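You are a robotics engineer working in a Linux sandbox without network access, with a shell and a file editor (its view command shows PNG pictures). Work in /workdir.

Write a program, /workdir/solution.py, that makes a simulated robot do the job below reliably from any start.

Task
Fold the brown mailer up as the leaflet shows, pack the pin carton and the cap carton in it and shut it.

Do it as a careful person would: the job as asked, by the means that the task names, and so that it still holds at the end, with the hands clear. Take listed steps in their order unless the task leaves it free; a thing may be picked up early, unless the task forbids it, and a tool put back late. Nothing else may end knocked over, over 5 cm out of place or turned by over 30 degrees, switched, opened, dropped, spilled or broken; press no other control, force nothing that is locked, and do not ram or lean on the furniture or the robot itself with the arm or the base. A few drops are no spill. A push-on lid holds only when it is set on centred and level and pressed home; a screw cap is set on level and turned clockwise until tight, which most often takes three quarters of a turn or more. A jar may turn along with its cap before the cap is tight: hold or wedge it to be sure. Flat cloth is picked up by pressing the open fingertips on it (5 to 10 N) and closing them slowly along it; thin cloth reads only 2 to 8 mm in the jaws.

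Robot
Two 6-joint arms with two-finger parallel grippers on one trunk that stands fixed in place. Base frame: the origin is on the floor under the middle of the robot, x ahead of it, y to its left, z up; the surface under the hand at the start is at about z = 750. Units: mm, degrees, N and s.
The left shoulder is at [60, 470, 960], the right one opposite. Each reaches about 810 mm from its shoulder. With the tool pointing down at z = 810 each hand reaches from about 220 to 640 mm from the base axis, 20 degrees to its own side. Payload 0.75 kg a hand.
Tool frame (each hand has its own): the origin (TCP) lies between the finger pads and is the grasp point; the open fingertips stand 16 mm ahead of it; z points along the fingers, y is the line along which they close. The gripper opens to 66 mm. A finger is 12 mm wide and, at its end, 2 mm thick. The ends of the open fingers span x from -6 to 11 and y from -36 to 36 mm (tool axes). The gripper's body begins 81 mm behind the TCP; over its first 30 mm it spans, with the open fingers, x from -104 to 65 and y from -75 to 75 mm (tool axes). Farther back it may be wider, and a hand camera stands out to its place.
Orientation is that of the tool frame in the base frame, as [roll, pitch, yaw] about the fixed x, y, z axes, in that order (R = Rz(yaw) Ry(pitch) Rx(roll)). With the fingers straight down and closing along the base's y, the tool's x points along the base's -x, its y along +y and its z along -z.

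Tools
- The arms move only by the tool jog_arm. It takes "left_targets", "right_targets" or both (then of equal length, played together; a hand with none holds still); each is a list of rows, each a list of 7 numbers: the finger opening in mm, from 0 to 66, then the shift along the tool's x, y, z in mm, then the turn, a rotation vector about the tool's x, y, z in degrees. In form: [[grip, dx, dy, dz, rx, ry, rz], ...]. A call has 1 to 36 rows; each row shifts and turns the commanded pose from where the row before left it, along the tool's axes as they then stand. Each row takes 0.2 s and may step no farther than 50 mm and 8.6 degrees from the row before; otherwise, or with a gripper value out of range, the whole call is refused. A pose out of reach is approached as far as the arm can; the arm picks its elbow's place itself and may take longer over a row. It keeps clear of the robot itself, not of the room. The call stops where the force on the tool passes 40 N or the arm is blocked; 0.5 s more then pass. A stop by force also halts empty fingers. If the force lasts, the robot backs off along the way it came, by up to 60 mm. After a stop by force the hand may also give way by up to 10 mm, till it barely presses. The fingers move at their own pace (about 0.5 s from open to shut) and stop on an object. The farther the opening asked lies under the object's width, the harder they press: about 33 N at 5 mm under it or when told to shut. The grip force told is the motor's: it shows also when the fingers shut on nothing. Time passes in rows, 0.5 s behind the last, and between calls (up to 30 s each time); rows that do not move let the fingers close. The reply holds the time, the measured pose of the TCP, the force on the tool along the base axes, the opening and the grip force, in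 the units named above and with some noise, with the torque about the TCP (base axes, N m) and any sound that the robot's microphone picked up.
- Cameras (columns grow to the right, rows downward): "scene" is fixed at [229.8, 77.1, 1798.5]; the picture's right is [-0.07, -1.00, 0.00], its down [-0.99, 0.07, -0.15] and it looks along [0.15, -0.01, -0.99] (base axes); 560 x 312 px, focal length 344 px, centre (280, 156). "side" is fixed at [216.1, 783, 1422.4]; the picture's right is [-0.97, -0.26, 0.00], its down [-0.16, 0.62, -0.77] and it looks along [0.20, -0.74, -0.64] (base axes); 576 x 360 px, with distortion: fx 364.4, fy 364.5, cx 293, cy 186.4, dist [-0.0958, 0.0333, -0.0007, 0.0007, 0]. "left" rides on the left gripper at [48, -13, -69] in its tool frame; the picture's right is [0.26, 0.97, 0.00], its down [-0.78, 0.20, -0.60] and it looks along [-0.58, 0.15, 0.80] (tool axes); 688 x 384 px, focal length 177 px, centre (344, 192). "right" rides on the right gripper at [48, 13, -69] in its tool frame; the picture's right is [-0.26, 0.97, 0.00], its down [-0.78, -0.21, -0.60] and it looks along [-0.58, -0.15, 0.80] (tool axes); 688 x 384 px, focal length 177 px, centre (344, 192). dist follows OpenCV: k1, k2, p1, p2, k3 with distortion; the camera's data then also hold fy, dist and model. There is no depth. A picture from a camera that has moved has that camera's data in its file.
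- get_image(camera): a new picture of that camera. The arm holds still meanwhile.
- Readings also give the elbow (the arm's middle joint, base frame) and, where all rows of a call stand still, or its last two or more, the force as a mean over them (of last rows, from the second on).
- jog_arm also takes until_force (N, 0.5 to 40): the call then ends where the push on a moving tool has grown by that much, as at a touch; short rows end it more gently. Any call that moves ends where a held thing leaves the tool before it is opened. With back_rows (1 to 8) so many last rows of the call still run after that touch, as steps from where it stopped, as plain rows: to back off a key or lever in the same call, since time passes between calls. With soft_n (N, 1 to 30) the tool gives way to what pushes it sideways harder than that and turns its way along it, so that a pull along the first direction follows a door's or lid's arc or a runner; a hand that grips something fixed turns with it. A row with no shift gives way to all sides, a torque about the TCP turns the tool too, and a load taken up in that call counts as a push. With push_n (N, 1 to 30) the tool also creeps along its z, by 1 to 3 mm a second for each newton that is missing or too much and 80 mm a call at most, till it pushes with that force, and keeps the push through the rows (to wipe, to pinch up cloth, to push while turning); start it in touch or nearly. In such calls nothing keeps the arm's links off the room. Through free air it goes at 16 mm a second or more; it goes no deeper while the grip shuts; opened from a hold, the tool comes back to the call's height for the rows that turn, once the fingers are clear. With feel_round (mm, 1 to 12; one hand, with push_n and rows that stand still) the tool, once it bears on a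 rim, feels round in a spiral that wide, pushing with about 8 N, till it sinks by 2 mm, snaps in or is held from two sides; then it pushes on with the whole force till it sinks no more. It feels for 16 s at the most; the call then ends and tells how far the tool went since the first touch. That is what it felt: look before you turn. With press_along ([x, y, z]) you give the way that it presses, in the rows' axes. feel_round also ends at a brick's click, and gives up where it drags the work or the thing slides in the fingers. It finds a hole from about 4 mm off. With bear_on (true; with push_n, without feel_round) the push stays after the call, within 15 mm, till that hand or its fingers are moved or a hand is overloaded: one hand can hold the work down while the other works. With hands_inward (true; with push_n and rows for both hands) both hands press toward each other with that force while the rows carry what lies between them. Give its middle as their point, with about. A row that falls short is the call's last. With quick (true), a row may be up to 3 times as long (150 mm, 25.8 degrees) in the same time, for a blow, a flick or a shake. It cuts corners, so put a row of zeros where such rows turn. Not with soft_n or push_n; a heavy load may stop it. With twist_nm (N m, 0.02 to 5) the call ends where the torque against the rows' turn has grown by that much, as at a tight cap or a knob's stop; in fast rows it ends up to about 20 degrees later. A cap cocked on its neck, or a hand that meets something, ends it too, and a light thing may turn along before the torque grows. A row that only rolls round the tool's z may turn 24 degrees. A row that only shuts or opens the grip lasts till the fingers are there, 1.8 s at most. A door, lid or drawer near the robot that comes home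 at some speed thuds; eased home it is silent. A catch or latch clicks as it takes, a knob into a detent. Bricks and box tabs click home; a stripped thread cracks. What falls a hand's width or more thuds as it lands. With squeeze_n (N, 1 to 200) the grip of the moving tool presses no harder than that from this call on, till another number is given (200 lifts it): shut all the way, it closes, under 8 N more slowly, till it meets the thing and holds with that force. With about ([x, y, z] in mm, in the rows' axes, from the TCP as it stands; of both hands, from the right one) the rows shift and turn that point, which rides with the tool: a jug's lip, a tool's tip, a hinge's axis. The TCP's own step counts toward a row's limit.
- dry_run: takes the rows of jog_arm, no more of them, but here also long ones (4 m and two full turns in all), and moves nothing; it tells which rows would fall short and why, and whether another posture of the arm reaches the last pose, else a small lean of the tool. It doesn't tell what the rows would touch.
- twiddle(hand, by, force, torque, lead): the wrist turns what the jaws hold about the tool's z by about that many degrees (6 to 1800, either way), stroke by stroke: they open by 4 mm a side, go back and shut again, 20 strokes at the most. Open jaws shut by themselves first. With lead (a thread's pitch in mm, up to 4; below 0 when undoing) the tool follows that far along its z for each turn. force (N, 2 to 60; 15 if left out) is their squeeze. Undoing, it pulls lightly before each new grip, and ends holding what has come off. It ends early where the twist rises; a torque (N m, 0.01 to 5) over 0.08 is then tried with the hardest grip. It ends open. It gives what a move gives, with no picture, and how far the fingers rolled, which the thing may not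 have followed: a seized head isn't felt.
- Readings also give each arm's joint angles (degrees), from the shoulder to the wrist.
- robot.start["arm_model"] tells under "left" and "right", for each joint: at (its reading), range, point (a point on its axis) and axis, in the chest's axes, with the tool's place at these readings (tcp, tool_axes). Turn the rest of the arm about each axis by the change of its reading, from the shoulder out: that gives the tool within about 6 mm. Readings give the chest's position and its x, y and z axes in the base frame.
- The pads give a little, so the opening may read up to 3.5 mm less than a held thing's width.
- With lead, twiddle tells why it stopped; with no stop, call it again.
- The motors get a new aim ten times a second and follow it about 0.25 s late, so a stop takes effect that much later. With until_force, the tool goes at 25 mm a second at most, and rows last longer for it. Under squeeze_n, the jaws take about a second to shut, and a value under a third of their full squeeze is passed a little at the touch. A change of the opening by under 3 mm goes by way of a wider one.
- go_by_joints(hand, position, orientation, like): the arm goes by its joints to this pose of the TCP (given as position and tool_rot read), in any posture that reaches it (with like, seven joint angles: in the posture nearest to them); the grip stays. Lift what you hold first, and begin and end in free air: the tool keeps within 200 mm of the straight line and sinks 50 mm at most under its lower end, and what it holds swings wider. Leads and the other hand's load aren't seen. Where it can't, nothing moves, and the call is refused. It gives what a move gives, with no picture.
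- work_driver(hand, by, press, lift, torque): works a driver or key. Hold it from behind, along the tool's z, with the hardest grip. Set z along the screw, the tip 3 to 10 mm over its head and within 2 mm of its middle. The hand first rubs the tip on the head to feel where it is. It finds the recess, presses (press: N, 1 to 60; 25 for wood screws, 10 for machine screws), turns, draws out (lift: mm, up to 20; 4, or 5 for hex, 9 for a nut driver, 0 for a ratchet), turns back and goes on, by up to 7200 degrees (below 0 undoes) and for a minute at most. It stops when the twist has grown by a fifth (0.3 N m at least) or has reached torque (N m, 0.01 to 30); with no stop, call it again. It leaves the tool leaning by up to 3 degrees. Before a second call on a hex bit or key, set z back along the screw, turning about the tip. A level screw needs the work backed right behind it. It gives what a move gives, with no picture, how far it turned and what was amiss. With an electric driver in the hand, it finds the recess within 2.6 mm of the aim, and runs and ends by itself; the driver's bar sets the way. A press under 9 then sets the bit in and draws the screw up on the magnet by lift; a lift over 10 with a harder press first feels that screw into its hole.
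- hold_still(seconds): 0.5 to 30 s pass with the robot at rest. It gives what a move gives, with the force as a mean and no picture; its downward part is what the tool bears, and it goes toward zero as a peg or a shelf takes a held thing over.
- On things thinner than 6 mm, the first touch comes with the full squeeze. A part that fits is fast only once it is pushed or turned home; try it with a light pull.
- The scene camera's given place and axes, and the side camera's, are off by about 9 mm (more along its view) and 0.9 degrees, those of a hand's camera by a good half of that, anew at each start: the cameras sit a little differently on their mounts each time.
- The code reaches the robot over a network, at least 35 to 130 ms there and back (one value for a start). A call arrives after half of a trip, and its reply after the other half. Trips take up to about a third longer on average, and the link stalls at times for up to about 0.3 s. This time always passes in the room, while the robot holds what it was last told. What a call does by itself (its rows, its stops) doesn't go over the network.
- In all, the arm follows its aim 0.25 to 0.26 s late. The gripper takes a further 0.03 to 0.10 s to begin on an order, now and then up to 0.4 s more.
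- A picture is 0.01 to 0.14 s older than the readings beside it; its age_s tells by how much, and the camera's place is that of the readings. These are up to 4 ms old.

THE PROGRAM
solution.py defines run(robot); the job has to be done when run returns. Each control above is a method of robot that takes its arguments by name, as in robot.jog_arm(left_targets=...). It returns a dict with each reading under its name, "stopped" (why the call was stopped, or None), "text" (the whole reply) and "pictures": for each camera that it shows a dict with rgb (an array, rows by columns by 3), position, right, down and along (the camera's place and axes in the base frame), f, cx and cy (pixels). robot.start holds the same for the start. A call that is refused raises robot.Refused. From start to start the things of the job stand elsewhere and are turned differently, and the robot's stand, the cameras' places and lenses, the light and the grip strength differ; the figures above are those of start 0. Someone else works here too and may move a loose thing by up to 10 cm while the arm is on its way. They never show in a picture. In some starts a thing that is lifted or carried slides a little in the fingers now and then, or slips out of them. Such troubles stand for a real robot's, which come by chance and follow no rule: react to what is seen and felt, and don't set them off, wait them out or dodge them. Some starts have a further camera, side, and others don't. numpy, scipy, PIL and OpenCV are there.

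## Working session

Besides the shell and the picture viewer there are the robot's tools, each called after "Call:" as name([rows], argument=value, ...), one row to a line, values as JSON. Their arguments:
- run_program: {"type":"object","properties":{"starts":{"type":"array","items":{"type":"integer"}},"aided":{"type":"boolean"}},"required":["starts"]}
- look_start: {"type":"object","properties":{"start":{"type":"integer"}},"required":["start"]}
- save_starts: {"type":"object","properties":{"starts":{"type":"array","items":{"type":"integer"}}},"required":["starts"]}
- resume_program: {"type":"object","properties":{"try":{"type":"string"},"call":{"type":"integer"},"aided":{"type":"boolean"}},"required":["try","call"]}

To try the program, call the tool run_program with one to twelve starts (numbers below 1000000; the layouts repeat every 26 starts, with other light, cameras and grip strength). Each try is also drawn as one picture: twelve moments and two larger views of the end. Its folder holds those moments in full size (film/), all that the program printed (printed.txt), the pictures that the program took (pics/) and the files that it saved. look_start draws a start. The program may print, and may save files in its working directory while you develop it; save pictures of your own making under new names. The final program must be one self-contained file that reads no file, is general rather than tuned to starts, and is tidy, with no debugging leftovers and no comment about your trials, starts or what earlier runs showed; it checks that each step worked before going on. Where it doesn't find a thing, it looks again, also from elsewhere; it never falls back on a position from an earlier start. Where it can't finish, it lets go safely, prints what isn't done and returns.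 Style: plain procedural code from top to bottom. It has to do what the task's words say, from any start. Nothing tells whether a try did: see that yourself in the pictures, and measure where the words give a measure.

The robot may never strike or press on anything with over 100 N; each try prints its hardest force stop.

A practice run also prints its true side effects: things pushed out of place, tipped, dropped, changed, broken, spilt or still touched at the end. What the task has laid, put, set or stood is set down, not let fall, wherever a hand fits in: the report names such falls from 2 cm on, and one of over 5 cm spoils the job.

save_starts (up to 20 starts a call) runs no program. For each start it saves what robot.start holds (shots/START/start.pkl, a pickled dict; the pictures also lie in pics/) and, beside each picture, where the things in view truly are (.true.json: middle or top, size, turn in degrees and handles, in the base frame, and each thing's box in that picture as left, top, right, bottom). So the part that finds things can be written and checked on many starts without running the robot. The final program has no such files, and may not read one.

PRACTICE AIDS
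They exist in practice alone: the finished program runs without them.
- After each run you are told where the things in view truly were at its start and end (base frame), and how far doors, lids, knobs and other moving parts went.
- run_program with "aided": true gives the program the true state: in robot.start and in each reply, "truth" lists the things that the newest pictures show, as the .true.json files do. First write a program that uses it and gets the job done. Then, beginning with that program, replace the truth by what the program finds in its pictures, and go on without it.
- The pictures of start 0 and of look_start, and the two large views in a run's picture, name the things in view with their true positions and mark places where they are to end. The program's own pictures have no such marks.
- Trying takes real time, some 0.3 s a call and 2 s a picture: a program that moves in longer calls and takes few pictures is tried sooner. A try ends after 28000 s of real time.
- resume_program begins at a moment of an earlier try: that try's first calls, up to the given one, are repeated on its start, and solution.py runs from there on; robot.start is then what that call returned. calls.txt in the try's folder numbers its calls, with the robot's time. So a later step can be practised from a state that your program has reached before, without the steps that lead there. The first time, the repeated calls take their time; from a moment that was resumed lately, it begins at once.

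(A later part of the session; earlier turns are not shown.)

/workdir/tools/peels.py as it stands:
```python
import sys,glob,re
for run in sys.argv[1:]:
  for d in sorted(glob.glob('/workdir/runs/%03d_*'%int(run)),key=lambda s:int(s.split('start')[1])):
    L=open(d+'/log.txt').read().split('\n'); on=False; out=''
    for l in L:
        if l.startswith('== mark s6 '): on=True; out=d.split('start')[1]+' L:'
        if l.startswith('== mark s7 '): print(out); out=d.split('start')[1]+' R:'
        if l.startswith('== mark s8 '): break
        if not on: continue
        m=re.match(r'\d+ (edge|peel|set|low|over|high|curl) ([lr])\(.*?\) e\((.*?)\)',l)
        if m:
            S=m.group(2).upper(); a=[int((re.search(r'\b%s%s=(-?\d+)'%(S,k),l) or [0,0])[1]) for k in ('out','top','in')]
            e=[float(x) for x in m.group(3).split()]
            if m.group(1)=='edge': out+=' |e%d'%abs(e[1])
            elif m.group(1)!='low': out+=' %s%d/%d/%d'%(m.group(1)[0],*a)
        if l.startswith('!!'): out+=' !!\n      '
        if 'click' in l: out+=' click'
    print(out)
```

Call:
run_program(starts=[1,3,5,10,12,29,36,38], aided=true)

```text
start 1: the program ran to its end; ended at 866 s after 335 calls; force stops 0; side effects: sample mailer front is still touched; picture: runs/076_start1/film.png
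truly, at the start (base frame, mm): brown mailer middle [306.0, 10.0, 751.0], turned -125.0 degrees; pin carton middle [358.0, 284.0, 758.0], turned 51.0 degrees; brown mailer inside top [309.0, 8.0, 753.0], turned -125.0 degrees; cap carton middle [309.0, -301.0, 759.0], turned -175.0 degrees; brown mailer right lid wing middle [381.0, -163.0, 751.0], turned to 0.0 degrees (shut 90.0, open 0.0); brown mailer right back ear middle [310.0, -124.0, 751.0], turned to 0.0 degrees (shut 90.0, open 0.0); brown mailer lid middle [437.0, -82.0, 751.0], turned to -0.0 degrees (shut 90.0, open 0.0); brown mailer back wall middle [372.0, -37.0, 751.0], turned to -0.0 degrees (shut 90.0, open 0.0); brown mailer tuck flap middle [500.0, -125.0, 751.0], turned to -0.0 degrees (shut 90.0, open 0.0); brown mailer right outer wall middle [238.0, -87.0, 751.0], turned to -0.0 degrees (shut 90.0, open 0.0); brown mailer right wall top middle [220.0, -114.0, 751.0], turned to -0.0 degrees (shut 90.0, open 0.0); brown mailer left lid wing middle [494.0, -1.0, 751.0], turned to 0.0 degrees (shut 90.0, open 0.0); brown mailer right inner wall middle [201.0, -140.0, 751.0], turned to -0.0 degrees (shut 90.0, open 0.0); brown mailer left back ear middle [433.0, 52.0, 751.0], turned to 0.0 degrees (shut 90.0, open 0.0); brown mailer right front ear middle [179.0, -33.0, 751.0], turned to -0.0 degrees (shut 90.0, open 0.0); brown mailer front wall middle [240.0, 56.0, 751.0], turned to 0.0 degrees (shut 90.0, open 0.0)
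truly, at the end (base frame, mm): brown mailer middle [377.0, 0.0, 752.0], turned -92.0 degrees; pin carton middle [542.0, 307.0, 758.0], turned 40.0 degrees; brown mailer inside top [381.0, 0.0, 753.0], turned -92.0 degrees; cap carton middle [467.0, -315.0, 759.0], turned 140.0 degrees; brown mailer front wall middle [325.0, 2.0, 781.0], turned to 88.7 degrees (shut 90.0, open 0.0); brown mailer left front ear middle [350.0, 86.0, 780.0], turned to 89.4 degrees (shut 90.0, open 0.0); brown mailer left inner wall middle [380.0, 81.0, 781.0], turned to 85.0 degrees (shut 90.0, open 0.0); brown mailer right lid wing middle [428.0, -100.0, 861.0], turned to 0.5 degrees (shut 90.0, open 0.0); brown mailer left outer wall middle [380.0, 89.0, 781.0], turned to 89.5 degrees (shut 90.0, open 0.0); brown mailer left wall top middle [380.0, 85.0, 810.0], turned to 94.3 degrees (shut 90.0, open 0.0); brown mailer right wall top middle [374.0, -85.0, 810.0], turned to 93.8 degrees (shut 90.0, open 0.0); brown mailer left back ear middle [410.0, 84.0, 780.0], turned to 89.4 degrees (shut 90.0, open 0.0); brown mailer right outer wall middle [373.0, -88.0, 781.0], turned to 89.5 degrees (shut 90.0, open 0.0); brown mailer back wall middle [429.0, -2.0, 781.0], turned to 88.4 degrees (shut 90.0, open 0.0); brown mailer right inner wall middle [374.0, -81.0, 781.0], turned to 85.5 degrees (shut 90.0, open 0.0); brown mailer right front ear middle [344.0, -84.0, 780.0], turned to 89.4 degrees (shut 90.0, open 0.0)
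truly, parts that move: brown mailer right lid wing turns from 90 (shut) to 0 (open) degrees: 0 at the start, -9.4 to 57.5 on the way, 0.5 at the end; brown mailer right back ear turns from 90 (shut) to 0 (open) degrees: 0 at the start, -43.1 to 142.8 on the way, 89.4 at the end; brown mailer lid turns from 90 (shut) to 0 (open) degrees: -0 at the start, -3.9 to 0.8 on the way, -0.2 at the end; brown mailer back wall turns from 90 (shut) to 0 (open) degrees: -0 at the start, -0.1 to 152 on the way, 88.4 at the end; brown mailer tuck flap turns from 90 (shut) to 0 (open) degrees: -0 at the start, -0 to 0.2 on the way, 0.1 at the end; brown mailer right outer wall turns from 90 (shut) to 0 (open) degrees: -0 at the start, -1.5 to 90.4 on the way, 89.5 at the end; brown mailer right wall top turns from 90 (shut) to 0 (open) degrees: -0 at the start, -0.6 to 98.3 on the way, 93.8 at the end; brown mailer left lid wing turns from 90 (shut) to 0 (open) degrees: 0 at the start, 0 to 0.4 on the way, 0.2 at the end
SUMMARY step 8 t 865.4 real 1297  [-1 3 2 y-1] Lbe=89 Lfe=89 Lin=85 Lout=90 Ltop=94 Rfe=89 Rin=86 Rout=90 Rtop=94 b=88 f=89

start 3: the program ran to its end; ended at 1174 s after 460 calls; force stops 0; side effects: none; picture: runs/076_start3/film.png
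truly, at the start (base frame, mm): brown mailer middle [359.0, -51.0, 751.0], turned -94.0 degrees; pin carton middle [306.0, 294.0, 758.0], turned 57.0 degrees; brown mailer inside top [363.0, -51.0, 753.0], turned -94.0 degrees; cap carton middle [465.0, -283.0, 759.0], turned 7.0 degrees; brown mailer left wall top middle [368.0, 99.0, 751.0], turned to -0.0 degrees (shut 90.0, open 0.0); brown mailer right wall top middle [349.0, -202.0, 751.0], turned to -0.0 degrees (shut 90.0, open 0.0); brown mailer left inner wall middle [370.0, 131.0, 751.0], turned to -0.0 degrees (shut 90.0, open 0.0); brown mailer left outer wall middle [366.0, 67.0, 751.0], turned to -0.0 degrees (shut 90.0, open 0.0); brown mailer right inner wall middle [347.0, -234.0, 751.0], turned to -0.0 degrees (shut 90.0, open 0.0); brown mailer right outer wall middle [351.0, -169.0, 751.0], turned to -0.0 degrees (shut 90.0, open 0.0); brown mailer left front ear middle [286.0, 61.0, 751.0], turned to -0.0 degrees (shut 90.0, open 0.0); brown mailer right back ear middle [431.0, -163.0, 751.0], turned to 0.0 degrees (shut 90.0, open 0.0); brown mailer right front ear middle [273.0, -153.0, 751.0], turned to -0.0 degrees (shut 90.0, open 0.0); brown mailer left back ear middle [445.0, 51.0, 751.0], turned to 0.0 degrees (shut 90.0, open 0.0); brown mailer front wall middle [278.0, -46.0, 751.0], turned to 0.0 degrees (shut 90.0, open 0.0); brown mailer right lid wing middle [513.0, -160.0, 751.0], turned to 0.0 degrees (shut 90.0, open 0.0)
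truly, at the end (base frame, mm): brown mailer middle [378.0, -3.0, 751.0], turned -96.0 degrees; pin carton middle [475.0, 315.0, 758.0], turned 14.0 degrees; brown mailer inside top [382.0, -4.0, 753.0], turned -96.0 degrees; cap carton middle [467.0, -322.0, 759.0], turned -42.0 degrees; green plug middle [295.0, -555.0, 757.0], turned -90.0 degrees; red plug middle [367.0, -555.0, 757.0], turned -90.0 degrees; white plug middle [331.0, -633.0, 757.0], turned -90.0 degrees; black plug middle [439.0, -553.0, 757.0], turned -90.0 degrees; blue plug middle [403.0, -635.0, 757.0], turned -90.0 degrees; yellow plug middle [475.0, -635.0, 757.0], turned -90.0 degrees; brown mailer right wall top middle [365.0, -128.0, 801.0], turned to 39.3 degrees (shut 90.0, open 0.0)
truly, parts that move: brown mailer left wall top turns from 90 (shut) to 0 (open) degrees: -0 at the start, -0.1 to 98.4 on the way, 93.3 at the end; brown mailer right wall top turns from 90 (shut) to 0 (open) degrees: -0 at the start, -0.6 to 73.3 on the way, 39.3 at the end; brown mailer left inner wall turns from 90 (shut) to 0 (open) degrees: -0 at the start, -0 to 120.7 on the way, 86 at the end; brown mailer left outer wall turns from 90 (shut) to 0 (open) degrees: -0 at the start, -0.1 to 90.4 on the way, 89.5 at the end; brown mailer right inner wall turns from 90 (shut) to 0 (open) degrees: -0 at the start, -0.4 to 138.9 on the way, 79.5 at the end; brown mailer right outer wall turns from 90 (shut) to 0 (open) degrees: -0 at the start, -1.5 to 90.6 on the way, 51.1 at the end; brown mailer left front ear turns from 90 (shut) to 0 (open) degrees: -0 at the start, -14.4 to 141.7 on the way, 89.4 at the end; brown mailer right back ear turns from 90 (shut) to 0 (open) degrees: 0 at the start, -30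 to 145.2 on the way, 85.8 at the end
SUMMARY step 8 t 1173.7 real 1991 ['8:its tab did not click home', '8:its tab did not click home', '8:its tab did not click home'] [4 -2 1 y-1] Rtop=39

start 5: the program ran to its end; ended at 831 s after 326 calls; force stops 0; side effects: sample mailer front is still touched; picture: runs/076_start5/film.png
truly, at the start (base frame, mm): brown mailer middle [347.0, 13.0, 751.0], turned -97.0 degrees; pin carton middle [307.0, 330.0, 758.0], turned -135.0 degrees; brown mailer inside top [351.0, 13.0, 753.0], turned -97.0 degrees; cap carton middle [402.0, -326.0, 759.0], turned 80.0 degrees; brown mailer right inner wall middle [324.0, -168.0, 751.0], turned to -0.0 degrees (shut 90.0, open 0.0); brown mailer right wall top middle [328.0, -136.0, 751.0], turned to -0.0 degrees (shut 90.0, open 0.0); brown mailer left outer wall middle [363.0, 130.0, 751.0], turned to -0.0 degrees (shut 90.0, open 0.0); brown mailer right back ear middle [412.0, -103.0, 751.0], turned to 0.0 degrees (shut 90.0, open 0.0); brown mailer left front ear middle [282.0, 130.0, 751.0], turned to -0.0 degrees (shut 90.0, open 0.0); brown mailer right outer wall middle [332.0, -104.0, 751.0], turned to -0.0 degrees (shut 90.0, open 0.0); brown mailer left wall top middle [367.0, 163.0, 751.0], turned to -0.0 degrees (shut 90.0, open 0.0); brown mailer left inner wall middle [371.0, 195.0, 751.0], turned to -0.0 degrees (shut 90.0, open 0.0); brown mailer left back ear middle [440.0, 110.0, 751.0], turned to 0.0 degrees (shut 90.0, open 0.0); brown mailer right lid wing middle [494.0, -105.0, 751.0], turned to 0.0 degrees (shut 90.0, open 0.0); brown mailer front wall middle [267.0, 24.0, 751.0], turned to 0.0 degrees (shut 90.0, open 0.0);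 brown mailer right front ear middle [255.0, -83.0, 751.0], turned to -0.0 degrees (shut 90.0, open 0.0)
truly, at the end (base frame, mm): brown mailer middle [381.0, 2.0, 752.0], turned -91.0 degrees; pin carton middle [466.0, 321.0, 758.0], turned -166.0 degrees; brown mailer inside top [385.0, 2.0, 753.0], turned -91.0 degrees; cap carton middle [465.0, -328.0, 759.0], turned 140.0 degrees; brown mailer front wall middle [329.0, 3.0, 781.0], turned to 88.9 degrees (shut 90.0, open 0.0); brown mailer left front ear middle [353.0, 88.0, 780.0], turned to 89.4 degrees (shut 90.0, open 0.0); brown mailer left inner wall middle [382.0, 84.0, 781.0], turned to 84.7 degrees (shut 90.0, open 0.0); brown mailer right lid wing middle [434.0, -97.0, 861.0], turned to 0.2 degrees (shut 90.0, open 0.0); brown mailer left outer wall middle [382.0, 91.0, 781.0], turned to 89.5 degrees (shut 90.0, open 0.0); brown mailer left wall top middle [382.0, 88.0, 810.0], turned to 94.5 degrees (shut 90.0, open 0.0); brown mailer right wall top middle [379.0, -83.0, 810.0], turned to 94.6 degrees (shut 90.0, open 0.0); brown mailer left back ear middle [412.0, 87.0, 780.0], turned to 89.4 degrees (shut 90.0, open 0.0); brown mailer right outer wall middle [379.0, -86.0, 781.0], turned to 89.5 degrees (shut 90.0, open 0.0); brown mailer back wall middle [433.0, 1.0, 781.0], turned to 87.8 degrees (shut 90.0, open 0.0); brown mailer right inner wall middle [379.0, -79.0, 781.0], turned to 84.7 degrees (shut 90.0, open 0.0); brown mailer right front ear middle [349.0, -82.0, 780.0], turned to 89.4 degrees (shut 90.0, open 0.0)
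truly, parts that move: brown mailer right inner wall turns from 90 (shut) to 0 (open) degrees: -0 at the start, -0.4 to 118.2 on the way, 84.7 at the end; brown mailer right wall top turns from 90 (shut) to 0 (open) degrees: -0 at the start, -0.5 to 98.3 on the way, 94.6 at the end; brown mailer left outer wall turns from 90 (shut) to 0 (open) degrees: -0 at the start, -0.1 to 90.4 on the way, 89.5 at the end; brown mailer right back ear turns from 90 (shut) to 0 (open) degrees: 0 at the start, -32.7 to 144.1 on the way, 89.4 at the end; brown mailer left front ear turns from 90 (shut) to 0 (open) degrees: -0 at the start, -12.1 to 143.2 on the way, 89.4 at the end; brown mailer right outer wall turns from 90 (shut) to 0 (open) degrees: -0 at the start, -1.6 to 90.4 on the way, 89.5 at the end; brown mailer left wall top turns from 90 (shut) to 0 (open) degrees: -0 at the start, -0.1 to 98.3 on the way, 94.5 at the end; brown mailer left inner wall turns from 90 (shut) to 0 (open) degrees: -0 at the start, -0.1 to 109.3 on the way, 84.7 at the end
SUMMARY step 8 t 830.8 real 1260  [-2 2 2 y-1] Lbe=89 Lfe=89 Lin=85 Lout=90 Ltop=94 Rfe=89 Rin=85 Rout=90 Rtop=95 b=88 f=89

start 10: the program ran to its end; ended at 1125 s after 450 calls; force stops 0; side effects: none; picture: runs/076_start10/film.png
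truly, at the start (base frame, mm): brown mailer middle [361.0, 147.0, 751.0], turned -116.0 degrees; pin carton middle [364.0, 397.0, 758.0], turned 87.0 degrees; brown mailer inside top [365.0, 146.0, 753.0], turned -116.0 degrees; cap carton middle [528.0, -188.0, 759.0], turned -79.0 degrees; blue plug middle [403.0, -535.0, 757.0], turned -90.0 degrees; white plug middle [331.0, -533.0, 757.0], turned -90.0 degrees; yellow plug middle [475.0, -535.0, 757.0], turned -90.0 degrees; red plug middle [367.0, -455.0, 757.0], turned -90.0 degrees; black plug middle [439.0, -453.0, 757.0], turned -90.0 degrees; green plug middle [295.0, -455.0, 757.0], turned -90.0 degrees; brown mailer left front ear middle [337.0, 279.0, 751.0], turned to -0.0 degrees (shut 90.0, open 0.0); brown mailer left wall top middle [428.0, 283.0, 751.0], turned to -0.0 degrees (shut 90.0, open 0.0); brown mailer left inner wall middle [442.0, 312.0, 751.0], turned to -0.0 degrees (shut 90.0, open 0.0); brown mailer left outer wall middle [413.0, 253.0, 751.0], turned to -0.0 degrees (shut 90.0, open 0.0); brown mailer front wall middle [289.0, 183.0, 751.0], turned to 0.0 degrees (shut 90.0, open 0.0); brown mailer left back ear middle [480.0, 209.0, 751.0], turned to 0.0 degrees (shut 90.0, open 0.0)
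truly, at the end (base frame, mm): brown mailer middle [373.0, 7.0, 751.0], turned -89.0 degrees; pin carton middle [485.0, 389.0, 758.0], turned 40.0 degrees; brown mailer inside top [377.0, 7.0, 753.0], turned -89.0 degrees; cap carton middle [494.0, -321.0, 759.0], turned -39.0 degrees; white plug middle [331.0, -533.0, 757.0], turned -90.0 degrees; green plug middle [295.0, -455.0, 757.0], turned -90.0 degrees; red plug middle [367.0, -455.0, 757.0], turned -90.0 degrees; blue plug middle [403.0, -535.0, 757.0], turned -90.0 degrees; black plug middle [439.0, -453.0, 757.0], turned -90.0 degrees; yellow plug middle [475.0, -535.0, 757.0], turned -90.0 degrees
truly, parts that move: brown mailer left front ear turns from 90 (shut) to 0 (open) degrees: -0 at the start, -17.3 to 144.5 on the way, 89.4 at the end; brown mailer left wall top turns from 90 (shut) to 0 (open) degrees: -0 at the start, -0 to 98.6 on the way, 93.8 at the end; brown mailer left inner wall turns from 90 (shut) to 0 (open) degrees: -0 at the start, -0.1 to 105.4 on the way, 85.5 at the end; brown mailer left outer wall turns from 90 (shut) to 0 (open) degrees: -0 at the start, -0.1 to 90.4 on the way, 89.6 at the end; brown mailer front wall turns from 90 (shut) to 0 (open) degrees: 0 at the start, 0 to 142.4 on the way, 89.6 at the end; brown mailer left back ear turns from 90 (shut) to 0 (open) degrees: 0 at the start, -42.8 to 145.9 on the way, 89.5 at the end; brown mailer right outer wall turns from 90 (shut) to 0 (open) degrees: -0 at the start, -1.6 to 90.6 on the way, 51 at the end; brown mailer right wall top turns from 90 (shut) to 0 (open) degrees: -0 at the start, -20.8 to 62.1 on the way, 34.3 at the end
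SUMMARY step 8 t 1125.2 real 1910 ['8:its tab did not click home', '8:its tab did not click home', '8:its tab did not click home'] [0 2 1 y0]

start 12: the program ran to its end; ended at 825 s after 331 calls; force stops 0; side effects: sample mailer front is still touched; picture: runs/076_start12/film.png
truly, at the start (base frame, mm): brown mailer middle [326.0, -7.0, 751.0], turned -70.0 degrees; pin carton middle [315.0, 318.0, 758.0], turned 84.0 degrees; brown mailer inside top [330.0, -5.0, 753.0], turned -70.0 degrees; cap carton middle [348.0, -275.0, 759.0], turned 25.0 degrees; brown mailer right wall top middle [377.0, -149.0, 751.0], turned to -0.0 degrees (shut 90.0, open 0.0); brown mailer right inner wall middle [388.0, -179.0, 751.0], turned to -0.0 degrees (shut 90.0, open 0.0); brown mailer right outer wall middle [366.0, -118.0, 751.0], turned to -0.0 degrees (shut 90.0, open 0.0); brown mailer right back ear middle [437.0, -81.0, 751.0], turned to 0.0 degrees (shut 90.0, open 0.0); brown mailer right front ear middle [288.0, -135.0, 751.0], turned to -0.0 degrees (shut 90.0, open 0.0); brown mailer right lid wing middle [510.0, -45.0, 751.0], turned to 0.0 degrees (shut 90.0, open 0.0); brown mailer back wall middle [402.0, 21.0, 751.0], turned to -0.0 degrees (shut 90.0, open 0.0); brown mailer front wall middle [250.0, -34.0, 751.0], turned to 0.0 degrees (shut 90.0, open 0.0); brown mailer lid middle [477.0, 48.0, 751.0], turned to -0.0 degrees (shut 90.0, open 0.0); brown mailer left wall top middle [275.0, 135.0, 751.0], turned to -0.0 degrees (shut 90.0, open 0.0); brown mailer left inner wall middle [264.0, 165.0, 751.0], turned to -0.0 degrees (shut 90.0, open 0.0); brown mailer left outer wall middle [286.0, 104.0, 751.0], turned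 to -0.0 degrees (shut 90.0, open 0.0)
truly, at the end (base frame, mm): brown mailer middle [378.0, 5.0, 752.0], turned -90.0 degrees; pin carton middle [469.0, 326.0, 758.0], turned 40.0 degrees; brown mailer inside top [382.0, 5.0, 753.0], turned -90.0 degrees; cap carton middle [472.0, -311.0, 759.0], turned -39.0 degrees; brown mailer front wall middle [326.0, 5.0, 781.0], turned to 89.4 degrees (shut 90.0, open 0.0); brown mailer left front ear middle [348.0, 90.0, 780.0], turned to 89.4 degrees (shut 90.0, open 0.0); brown mailer right lid wing middle [432.0, -94.0, 861.0], turned to -1.0 degrees (shut 90.0, open 0.0); brown mailer left inner wall middle [378.0, 86.0, 782.0], turned to 90.2 degrees (shut 90.0, open 0.0); brown mailer left outer wall middle [378.0, 93.0, 781.0], turned to 89.5 degrees (shut 90.0, open 0.0); brown mailer left wall top middle [378.0, 90.0, 811.0], turned to 89.1 degrees (shut 90.0, open 0.0); brown mailer right wall top middle [377.0, -80.0, 810.0], turned to 95.0 degrees (shut 90.0, open 0.0); brown mailer left back ear middle [407.0, 90.0, 780.0], turned to 89.4 degrees (shut 90.0, open 0.0); brown mailer right outer wall middle [377.0, -84.0, 781.0], turned to 89.5 degrees (shut 90.0, open 0.0); brown mailer right inner wall middle [377.0, -77.0, 781.0], turned to 84.3 degrees (shut 90.0, open 0.0); brown mailer right front ear middle [348.0, -80.0, 780.0], turned to 89.4 degrees (shut 90.0, open 0.0); brown mailer back wall middle [430.0, 5.0, 781.0], turned to 88.4 degrees (shut 90.0, open 0.0)
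truly, parts that move: brown mailer right wall top turns from 90 (shut) to 0 (open) degrees: -0 at the start, -0.6 to 98.3 on the way, 95 at the end; brown mailer right inner wall turns from 90 (shut) to 0 (open) degrees: -0 at the start, -0.3 to 110.2 on the way, 84.3 at the end; brown mailer right outer wall turns from 90 (shut) to 0 (open) degrees: -0 at the start, -1.6 to 90.4 on the way, 89.5 at the end; brown mailer right back ear turns from 90 (shut) to 0 (open) degrees: 0 at the start, -35.5 to 145.1 on the way, 89.4 at the end; brown mailer right front ear turns from 90 (shut) to 0 (open) degrees: -0 at the start, -11.8 to 142.4 on the way, 89.4 at the end; brown mailer right lid wing turns from 90 (shut) to 0 (open) degrees: 0 at the start, -12.8 to 65.9 on the way, -1 at the end; brown mailer back wall turns from 90 (shut) to 0 (open) degrees: -0 at the start, -0 to 150.1 on the way, 88.4 at the end; brown mailer front wall turns from 90 (shut) to 0 (open) degrees: 0 at the start, 0 to 140.5 on the way, 89.4 at the end
SUMMARY step 8 t 825.2 real 1328 ['2:the cap carton has moved'] [-2 3 2 y0] Lbe=89 Lfe=89 Lin=90 Lout=90 Ltop=89 Rfe=89 Rin=84 Rout=90 Rtop=95 b=88 f=89

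start 29: the program ran to its end; ended at 859 s after 336 calls; force stops 0; side effects: sample mailer front is still touched; picture: runs/076_start29/film.png
truly, at the start (base frame, mm): brown mailer middle [359.0, -51.0, 751.0], turned -94.0 degrees; pin carton middle [306.0, 294.0, 758.0], turned 57.0 degrees; brown mailer inside top [363.0, -51.0, 753.0], turned -94.0 degrees; cap carton middle [465.0, -283.0, 759.0], turned 7.0 degrees; brown mailer right inner wall middle [347.0, -234.0, 751.0], turned to -0.0 degrees (shut 90.0, open 0.0); brown mailer right wall top middle [349.0, -202.0, 751.0], turned to -0.0 degrees (shut 90.0, open 0.0); brown mailer right outer wall middle [351.0, -169.0, 751.0], turned to -0.0 degrees (shut 90.0, open 0.0); brown mailer right front ear middle [273.0, -153.0, 751.0], turned to -0.0 degrees (shut 90.0, open 0.0); brown mailer right back ear middle [431.0, -163.0, 751.0], turned to 0.0 degrees (shut 90.0, open 0.0); brown mailer right lid wing middle [513.0, -160.0, 751.0], turned to 0.0 degrees (shut 90.0, open 0.0); brown mailer front wall middle [278.0, -46.0, 751.0], turned to 0.0 degrees (shut 90.0, open 0.0); brown mailer back wall middle [440.0, -56.0, 751.0], turned to -0.0 degrees (shut 90.0, open 0.0); brown mailer left wall top middle [368.0, 99.0, 751.0], turned to -0.0 degrees (shut 90.0, open 0.0); brown mailer left inner wall middle [370.0, 131.0, 751.0], turned to -0.0 degrees (shut 90.0, open 0.0); brown mailer left outer wall middle [366.0, 67.0, 751.0], turned to -0.0 degrees (shut 90.0, open 0.0); brown mailer left front ear middle [286.0, 61.0, 751.0], turned to -0.0 degrees (shut 90.0, open 0.0)
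truly, at the end (base frame, mm): brown mailer middle [375.0, -3.0, 752.0], turned -91.0 degrees; pin carton middle [476.0, 312.0, 758.0], turned 13.0 degrees; brown mailer inside top [379.0, -3.0, 753.0], turned -91.0 degrees; cap carton middle [464.0, -320.0, 759.0], turned -40.0 degrees; brown mailer front wall middle [323.0, -2.0, 781.0], turned to 88.9 degrees (shut 90.0, open 0.0); brown mailer left front ear middle [347.0, 83.0, 780.0], turned to 89.4 degrees (shut 90.0, open 0.0); brown mailer left inner wall middle [377.0, 79.0, 781.0], turned to 86.4 degrees (shut 90.0, open 0.0); brown mailer right lid wing middle [429.0, -102.0, 861.0], turned to -1.4 degrees (shut 90.0, open 0.0); brown mailer left outer wall middle [377.0, 86.0, 781.0], turned to 89.5 degrees (shut 90.0, open 0.0); brown mailer left wall top middle [377.0, 82.0, 810.0], turned to 92.9 degrees (shut 90.0, open 0.0); brown mailer right wall top middle [373.0, -88.0, 811.0], turned to 86.9 degrees (shut 90.0, open 0.0); brown mailer left back ear middle [407.0, 82.0, 780.0], turned to 89.4 degrees (shut 90.0, open 0.0); brown mailer back wall middle [428.0, -4.0, 781.0], turned to 87.9 degrees (shut 90.0, open 0.0); brown mailer right outer wall middle [373.0, -91.0, 781.0], turned to 89.5 degrees (shut 90.0, open 0.0); brown mailer right inner wall middle [374.0, -84.0, 782.0], turned to 92.4 degrees (shut 90.0, open 0.0); brown mailer right front ear middle [344.0, -87.0, 780.0], turned to 89.4 degrees (shut 90.0, open 0.0)
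truly, parts that move: brown mailer right inner wall turns from 90 (shut) to 0 (open) degrees: -0 at the start, -0.4 to 120.7 on the way, 92.4 at the end; brown mailer right wall top turns from 90 (shut) to 0 (open) degrees: -0 at the start, -0.8 to 98.3 on the way, 86.9 at the end; brown mailer right outer wall turns from 90 (shut) to 0 (open) degrees: -0 at the start, -1.4 to 90.4 on the way, 89.5 at the end; brown mailer right front ear turns from 90 (shut) to 0 (open) degrees: -0 at the start, -13.5 to 143.9 on the way, 89.4 at the end; brown mailer right back ear turns from 90 (shut) to 0 (open) degrees: 0 at the start, -33.2 to 143.7 on the way, 89.4 at the end; brown mailer right lid wing turns from 90 (shut) to 0 (open) degrees: 0 at the start, -11.7 to 44.6 on the way, -1.4 at the end; brown mailer front wall turns from 90 (shut) to 0 (open) degrees: 0 at the start, 0 to 141.3 on the way, 88.9 at the end; brown mailer back wall turns from 90 (shut) to 0 (open) degrees: -0 at the start, -0 to 149.5 on the way, 87.9 at the end
SUMMARY step 8 t 859.4 real 1411  [-1 -3 2 y0] Lbe=89 Lfe=89 Lin=86 Lout=90 Ltop=93 Rfe=89 Rin=92 Rlidw=-1 Rout=90 Rtop=87 b=88 f=89

start 36: the program ran to its end; ended at 863 s after 345 calls; force stops 0; side effects: sample mailer front is still touched; picture: runs/076_start36/film.png
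truly, at the start (base frame, mm): brown mailer middle [361.0, 147.0, 751.0], turned -116.0 degrees; pin carton middle [364.0, 397.0, 758.0], turned 87.0 degrees; brown mailer inside top [365.0, 146.0, 753.0], turned -116.0 degrees; cap carton middle [528.0, -188.0, 759.0], turned -79.0 degrees; brown mailer right inner wall middle [281.0, -17.0, 751.0], turned to -0.0 degrees (shut 90.0, open 0.0); brown mailer right back ear middle [385.0, 16.0, 751.0], turned to 0.0 degrees (shut 90.0, open 0.0); brown mailer right wall top middle [295.0, 12.0, 751.0], turned to -0.0 degrees (shut 90.0, open 0.0); brown mailer right outer wall middle [309.0, 42.0, 751.0], turned to -0.0 degrees (shut 90.0, open 0.0); brown mailer right lid wing middle [462.0, -12.0, 751.0], turned to 0.0 degrees (shut 90.0, open 0.0); brown mailer right front ear middle [242.0, 86.0, 751.0], turned to -0.0 degrees (shut 90.0, open 0.0); brown mailer left inner wall middle [442.0, 312.0, 751.0], turned to -0.0 degrees (shut 90.0, open 0.0); brown mailer back wall middle [434.0, 112.0, 751.0], turned to -0.0 degrees (shut 90.0, open 0.0); brown mailer left wall top middle [428.0, 283.0, 751.0], turned to -0.0 degrees (shut 90.0, open 0.0); brown mailer left front ear middle [337.0, 279.0, 751.0], turned to -0.0 degrees (shut 90.0, open 0.0); brown mailer lid middle [505.0, 77.0, 751.0], turned to -0.0 degrees (shut 90.0, open 0.0); brown mailer left outer wall middle [413.0, 253.0, 751.0], turned to -0.0 degrees (shut 90.0, open 0.0)
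truly, at the end (base frame, mm): brown mailer middle [379.0, -2.0, 752.0], turned -92.0 degrees; pin carton middle [482.0, 389.0, 758.0], turned 40.0 degrees; brown mailer inside top [383.0, -2.0, 753.0], turned -92.0 degrees; cap carton middle [496.0, -319.0, 759.0], turned -39.0 degrees; brown mailer front wall middle [327.0, 0.0, 781.0], turned to 88.8 degrees (shut 90.0, open 0.0); brown mailer left front ear middle [353.0, 84.0, 780.0], turned to 89.4 degrees (shut 90.0, open 0.0); brown mailer left inner wall middle [382.0, 80.0, 781.0], turned to 84.6 degrees (shut 90.0, open 0.0); brown mailer right lid wing middle [431.0, -102.0, 861.0], turned to -1.1 degrees (shut 90.0, open 0.0); brown mailer left wall top middle [382.0, 83.0, 810.0], turned to 94.7 degrees (shut 90.0, open 0.0); brown mailer left outer wall middle [382.0, 87.0, 781.0], turned to 89.5 degrees (shut 90.0, open 0.0); brown mailer right wall top middle [375.0, -87.0, 810.0], turned to 94.9 degrees (shut 90.0, open 0.0); brown mailer left back ear middle [412.0, 82.0, 780.0], turned to 89.4 degrees (shut 90.0, open 0.0); brown mailer right outer wall middle [375.0, -90.0, 781.0], turned to 89.5 degrees (shut 90.0, open 0.0); brown mailer right inner wall middle [375.0, -83.0, 781.0], turned to 84.4 degrees (shut 90.0, open 0.0); brown mailer right front ear middle [346.0, -86.0, 780.0], turned to 89.4 degrees (shut 90.0, open 0.0); brown mailer back wall middle [431.0, -4.0, 781.0], turned to 87.9 degrees (shut 90.0, open 0.0)
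truly, parts that move: brown mailer right inner wall turns from 90 (shut) to 0 (open) degrees: -0 at the start, -0.6 to 109.1 on the way, 84.4 at the end; brown mailer right back ear turns from 90 (shut) to 0 (open) degrees: 0 at the start, -34 to 142.9 on the way, 89.4 at the end; brown mailer right wall top turns from 90 (shut) to 0 (open) degrees: -0 at the start, -1.1 to 98.8 on the way, 94.9 at the end; brown mailer right outer wall turns from 90 (shut) to 0 (open) degrees: -0 at the start, -1.6 to 90.4 on the way, 89.5 at the end; brown mailer right lid wing turns from 90 (shut) to 0 (open) degrees: 0 at the start, -11.2 to 44.1 on the way, -1.1 at the end; brown mailer right front ear turns from 90 (shut) to 0 (open) degrees: -0 at the start, -9.7 to 147 on the way, 89.4 at the end; brown mailer left inner wall turns from 90 (shut) to 0 (open) degrees: -0 at the start, -0 to 108.9 on the way, 84.6 at the end; brown mailer back wall turns from 90 (shut) to 0 (open) degrees: -0 at the start, -0.1 to 149.7 on the way, 87.9 at the end
SUMMARY step 8 t 862.6 real 1363  [-1 -4 2 y0] Lbe=89 Lfe=89 Lin=85 Lout=90 Ltop=95 Rfe=89 Rin=84 Rlidw=-1 Rout=90 Rtop=95 b=88 f=89

start 38: the program ran to its end; ended at 825 s after 326 calls; force stops 0; side effects: sample mailer front is still touched; picture: runs/076_start38/film.png
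truly, at the start (base frame, mm): brown mailer middle [326.0, -7.0, 751.0], turned -70.0 degrees; pin carton middle [315.0, 318.0, 758.0], turned 84.0 degrees; brown mailer inside top [330.0, -5.0, 753.0], turned -70.0 degrees; cap carton middle [348.0, -275.0, 759.0], turned 25.0 degrees; brown mailer left back ear middle [364.0, 121.0, 751.0], turned to 0.0 degrees (shut 90.0, open 0.0); brown mailer left lid wing middle [444.0, 140.0, 751.0], turned to 0.0 degrees (shut 90.0, open 0.0); brown mailer left wall top middle [275.0, 135.0, 751.0], turned to -0.0 degrees (shut 90.0, open 0.0); brown mailer left inner wall middle [264.0, 165.0, 751.0], turned to -0.0 degrees (shut 90.0, open 0.0); brown mailer left outer wall middle [286.0, 104.0, 751.0], turned to -0.0 degrees (shut 90.0, open 0.0); brown mailer right front ear middle [288.0, -135.0, 751.0], turned to -0.0 degrees (shut 90.0, open 0.0); brown mailer right outer wall middle [366.0, -118.0, 751.0], turned to -0.0 degrees (shut 90.0, open 0.0); brown mailer right wall top middle [377.0, -149.0, 751.0], turned to -0.0 degrees (shut 90.0, open 0.0); brown mailer right inner wall middle [388.0, -179.0, 751.0], turned to -0.0 degrees (shut 90.0, open 0.0); brown mailer back wall middle [402.0, 21.0, 751.0], turned to -0.0 degrees (shut 90.0, open 0.0); brown mailer lid middle [477.0, 48.0, 751.0], turned to -0.0 degrees (shut 90.0, open 0.0); brown mailer right back ear middle [437.0, -81.0, 751.0], turned to 0.0 degrees (shut 90.0, open 0.0)
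truly, at the end (base frame, mm): brown mailer middle [380.0, 5.0, 752.0], turned -90.0 degrees; pin carton middle [467.0, 328.0, 758.0], turned 40.0 degrees; brown mailer inside top [384.0, 5.0, 753.0], turned -90.0 degrees; cap carton middle [470.0, -314.0, 759.0], turned -40.0 degrees; brown mailer front wall middle [328.0, 5.0, 781.0], turned to 88.8 degrees (shut 90.0, open 0.0); brown mailer left front ear middle [350.0, 90.0, 780.0], turned to 89.4 degrees (shut 90.0, open 0.0); brown mailer right lid wing middle [433.0, -94.0, 861.0], turned to -0.4 degrees (shut 90.0, open 0.0); brown mailer left inner wall middle [380.0, 86.0, 781.0], turned to 84.6 degrees (shut 90.0, open 0.0); brown mailer left outer wall middle [380.0, 93.0, 781.0], turned to 89.5 degrees (shut 90.0, open 0.0); brown mailer left wall top middle [380.0, 90.0, 810.0], turned to 94.7 degrees (shut 90.0, open 0.0); brown mailer right wall top middle [380.0, -80.0, 810.0], turned to 95.0 degrees (shut 90.0, open 0.0); brown mailer left back ear middle [410.0, 90.0, 780.0], turned to 89.4 degrees (shut 90.0, open 0.0); brown mailer right outer wall middle [380.0, -84.0, 781.0], turned to 89.5 degrees (shut 90.0, open 0.0); brown mailer right inner wall middle [380.0, -76.0, 781.0], turned to 84.3 degrees (shut 90.0, open 0.0); brown mailer right front ear middle [350.0, -80.0, 780.0], turned to 89.4 degrees (shut 90.0, open 0.0); brown mailer right back ear middle [410.0, -80.0, 780.0], turned to 89.4 degrees (shut 90.0, open 0.0)
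truly, parts that move: brown mailer left back ear turns from 90 (shut) to 0 (open) degrees: 0 at the start, -36.3 to 143.4 on the way, 89.4 at the end; brown mailer left lid wing turns from 90 (shut) to 0 (open) degrees: 0 at the start, 0 to 0.3 on the way, 0.2 at the end; brown mailer left wall top turns from 90 (shut) to 0 (open) degrees: -0 at the start, -1.8 to 99.4 on the way, 94.7 at the end; brown mailer left inner wall turns from 90 (shut) to 0 (open) degrees: -0 at the start, -2 to 112 on the way, 84.6 at the end; brown mailer left outer wall turns from 90 (shut) to 0 (open) degrees: -0 at the start, -0.1 to 90.4 on the way, 89.5 at the end; brown mailer right front ear turns from 90 (shut) to 0 (open) degrees: -0 at the start, -10.8 to 145.7 on the way, 89.4 at the end; brown mailer right outer wall turns from 90 (shut) to 0 (open) degrees: -0 at the start, -1.5 to 90.4 on the way, 89.5 at the end; brown mailer right wall top turns from 90 (shut) to 0 (open) degrees: -0 at the start, -0.6 to 98.3 on the way, 95 at the end
SUMMARY step 8 t 824.5 real 1264  [-1 2 2 y0] Lbe=89 Lfe=89 Lin=85 Lout=90 Ltop=95 Rbe=89 Rfe=89 Rin=84 Rout=90 Rtop=95 f=89
```

```bash
cd /workdir; python3 tools/peels.py 76 | cut -c1-200; python3 tools/locks.py 76 | cut -c1-250; grep -h ' shear ' runs/076*/log.txt | cut -c1-60
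```

```text
1 L: |e2 p14/9/8 h18/10/9 s4/0/0 |e12 p18/7/6 h21/8/8 s6/0/0 o90/70/10 click
1 R: |e2 p1/6/6 p0/15/39 s0/1/17 |e14 p7/6/24 h10/8/27 s0/3/18 o89/50/37 click
3 L: |e3 p14/9/8 h18/11/10 s4/0/0 |e8 p18/7/6 h21/9/8 s6/0/0 o89/71/10 click
3 R: |e2 p1/6/6 p0/12/44 s0/0/21 |e14 p7/4/29 h10/6/32 s0/0/22 o87/7/92 !!
       click |e13 p51/37/81 h51/37/81 s51/37/81 |e14 p51/37/81 h51/37/81 s51/37/81 o80/37/81 !!
       click |e12 p51/36/81 h51/36/81 s51/36/81 |e14 p51/36/81 h51/36/81 s51/36/81 o78/36/81 !!
       click
5 L: |e1 p13/9/8 h17/10/10 s3/0/0 |e7 p17/7/6 h19/10/9 s5/0/0 o90/73/12 click
5 R: |e2 p8/6/6 |e3 p2/6/6 p20/12/11 s5/0/0 |e12 p18/6/6 h20/9/8 s5/0/0 o90/70/12 click
10 L: |e2 p14/9/8 h18/10/9 s4/0/0 |e11 p18/7/6 h20/9/8 s5/0/0 o90/71/10 click
10 R: |e0 p0/9/9 p0/14/45 s0/0/21 |e15 p8/5/29 h10/7/33 s0/0/22 o90/10/84 !!
       click |e15 p51/35/79 h51/35/79 s51/35/79 |e15 p51/35/79 h51/35/79 s51/35/79 o79/35/79 !!
       click |e17 p51/4/78 h51/4/78 s51/4/78 |e16 p51/4/78 h51/4/78 s51/4/78 o75/10/99 !!
       click
12 L: |e7 p16/9/8 h19/11/10 s5/0/0 |e13 p18/7/6 h20/10/9 s6/0/0 o90/70/11 click
12 R: |e1 p0/6/6 p0/10/44 s0/0/20 |e16 p8/4/28 h9/7/33 s0/0/22 o90/51/42 click
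29 L: |e3 p14/9/8 h18/10/10 s3/0/0 |e9 p17/7/6 h20/8/8 s6/0/0 o89/73/10 click
29 R: |e2 p0/0/0 |e15 p0/0/0 |e4 p0/8/8 p0/15/40 s0/2/17 |e14 p8/7/25 h10/10/29 s0/3/18 o90/43/38 click
36 L: |e3 p14/9/8 h19/10/9 s4/0/0 |e12 p18/7/6 h21/8/7 s6/0/0 o89/69/10 click
36 R: |e1 p10/5/5 |e2 p6/6/6 |e7 p11/6/5 |e3 p0/8/8 p20/13/12 s5/0/0 |e12 p19/6/5 h22/9/8 s7/0/0 o90/67/11 click
38 L: |e2 p14/9/8 h17/11/10 s2/0/0 |e5 p16/7/7 h19/10/9 s5/0/0 o90/71/11 click
38 R: |e1 p8/6/6 |e2 p0/7/7 p17/14/13 s4/0/0 |e7 p16/8/7 h19/10/9 s5/0/0 o90/70/13 click
1 L ov70/10z+4 sh70/8z+4 sh87/25z+5g33 sh79/30z-3 c99/60 pi70/110z+3g8 ou66/114 CLICK in80/101 lo76/104
1 R ov50/37z+3 c98/59 pi69/112z+4g8 ou65/115 in78/102 ou62/116 CLICK in83/97 lo78/101
3 L ov71/10z+4 sh63/7z+6 sh92/13z+6g34 sh80/6z+2 c98/61 pi68/112z+2g8 ou63/117 in77/103 ou57/121 CLICK in83/98 lo75/104
3 R ov7/92z-0 c14/139 pi54/125z+2g8 ou57/122 in62/118 ou55/122 in63/117 ou51/124 in66/114 ou51/124 in69/111 lo37/81
3 R ov37/81z-2 sh37/81z+1 sh36/89z+4g33 sh36/82z-4 c35/123 pi57/122z+1g8 ou58/122 in62/118 ou54/122 in64/116 ou51/124 in66/114 ou51/124 in69/111 lo36/82
3 R ov36/81z-3 sh36/81z-0 sh32/94z+4g32 sh36/83z-5 c47/115 pi58/122z+1g7 ou58/122 in65/115 ou55/122 in70/110 ou51/124 in71/109 ou51/124 in73/107 lo39/80
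5 L ov73/12z+2 sh68/9z+4 sh89/20z+6g33 sh81/21z-0 c98/60 pi80/87z+2g17 ou71/109 CLICK in83/98 lo79/100
5 R ov70/12z+2 c98/56 pi76/92z+3g15 ou65/115 in78/102 ou60/118 CLICK in83/97 lo77/102
10 L ov71/10z+4 sh69/7z+5 sh91/17z+7g33 sh84/11z+2 c98/60 pi88/75z+5g20 ou71/104 in79/102 ou74/105 CLICK in82/98 lo82/97
10 R ov10/84z+3 c12/140 pi51/126z+3g9 ou58/122 in61/119 ou56/122 in61/118 ou52/123 in62/118 ou52/123 in62/118 lo35/79
10 R ov35/79z-3 sh35/79z+0 sh31/95z+5g34 sh32/87z-2 c-12/128 pi-10/125z+29g45 ou-14/128 ou-19/133 ou-21/134 ou-21/134 lo4/78
10 R ov10/99z+1 sh9/101z+1 sh14/107z+7g34 sh7/110z-2 c21/135 pi55/124z+2g8 ou58/122 in61/119 ou53/123 in61/118 ou50/124 in61/118 ou50/124 in62/118 lo34/79
12 L ov70/11z+4 sh64/8z+5 sh77/52z+3g33 sh70/36z-1 c98/59 pi82/84z+3g18 ou68/112 CLICK in80/100 lo80/100
12 R ov51/42z+2 c98/62 pi81/84z+2g19 ou70/110 CLICK in80/100 lo80/99
29 L ov73/10z+2 sh70/7z+5 sh94/10z+6g33 sh91/6z-1 c98/62 pi81/86z+2g17 ou66/114 in79/101 ou61/116 CLICK in85/96 lo78/101
29 R ov43/38z+6 c98/54 pi68/112z+5g8 ou63/117 in77/104 ou57/121 CLICK in81/100 lo73/106
36 L ov69/10z+5 sh66/7z+7 sh94/10z+7g34 sh86/5z+3 c98/54 pi90/72z+5g19 ou71/109 CLICK in83/98 lo82/97
36 R ov67/11z+5 c98/62 pi88/74z+3g20 ou71/109 CLICK in81/99 lo81/98
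38 L ov71/11z+4 sh70/10z+5 sh90/18z+7g34 sh85/16z+0 c98/59 pi69/111z+1g8 ou68/112 CLICK in81/100 lo80/99
38 R ov70/13z+4 c98/59 pi82/84z+1g18 ou71/109 CLICK in84/97 lo82/98
262 shear l(1 73 60) e(0.8 1.2 5.4) F(1 2 21) g33.5 [-1 -1 1
246 shear l(1 73 62) e(1.2 1.4 6.9) F(1 2 21) g33.9 [1 -4 1 
363 shear r(-0 -72 60) e(-0.0 0.5 5.1) F(1 -0 20) g34.4 [-2 
421 shear r(1 -72 62) e(0.5 -0.0 7.4) F(-1 -4 25) g34.3 [-1 
257 shear l(3 72 58) e(2.8 0.2 3.1) F(4 -2 16) g33.8 [-1 0 1
247 shear l(1 73 61) e(0.8 0.8 6.4) F(0 3 20) g33.2 [1 -7 1 
246 shear l(2 72 61) e(2.0 0.1 6.3) F(0 2 20) g34.1 [3 -6 1 
370 shear r(-0 -71 59) e(-0.3 0.8 3.9) F(2 1 17) g33.8 [2 -2
434 shear r(0 -71 59) e(0.4 0.9 3.7) F(2 -0 17) g32.9 [3 -1 
246 shear l(0 74 62) e(0.3 2.2 7.0) F(1 2 19) g34.0 [-2 -5 1
246 shear l(1 73 62) e(0.9 1.0 6.9) F(-1 4 23) g34.5 [1 -1 1
246 shear l(3 73 61) e(2.7 1.4 6.4) F(-0 2 22) g33.3 [-2 -3 
```

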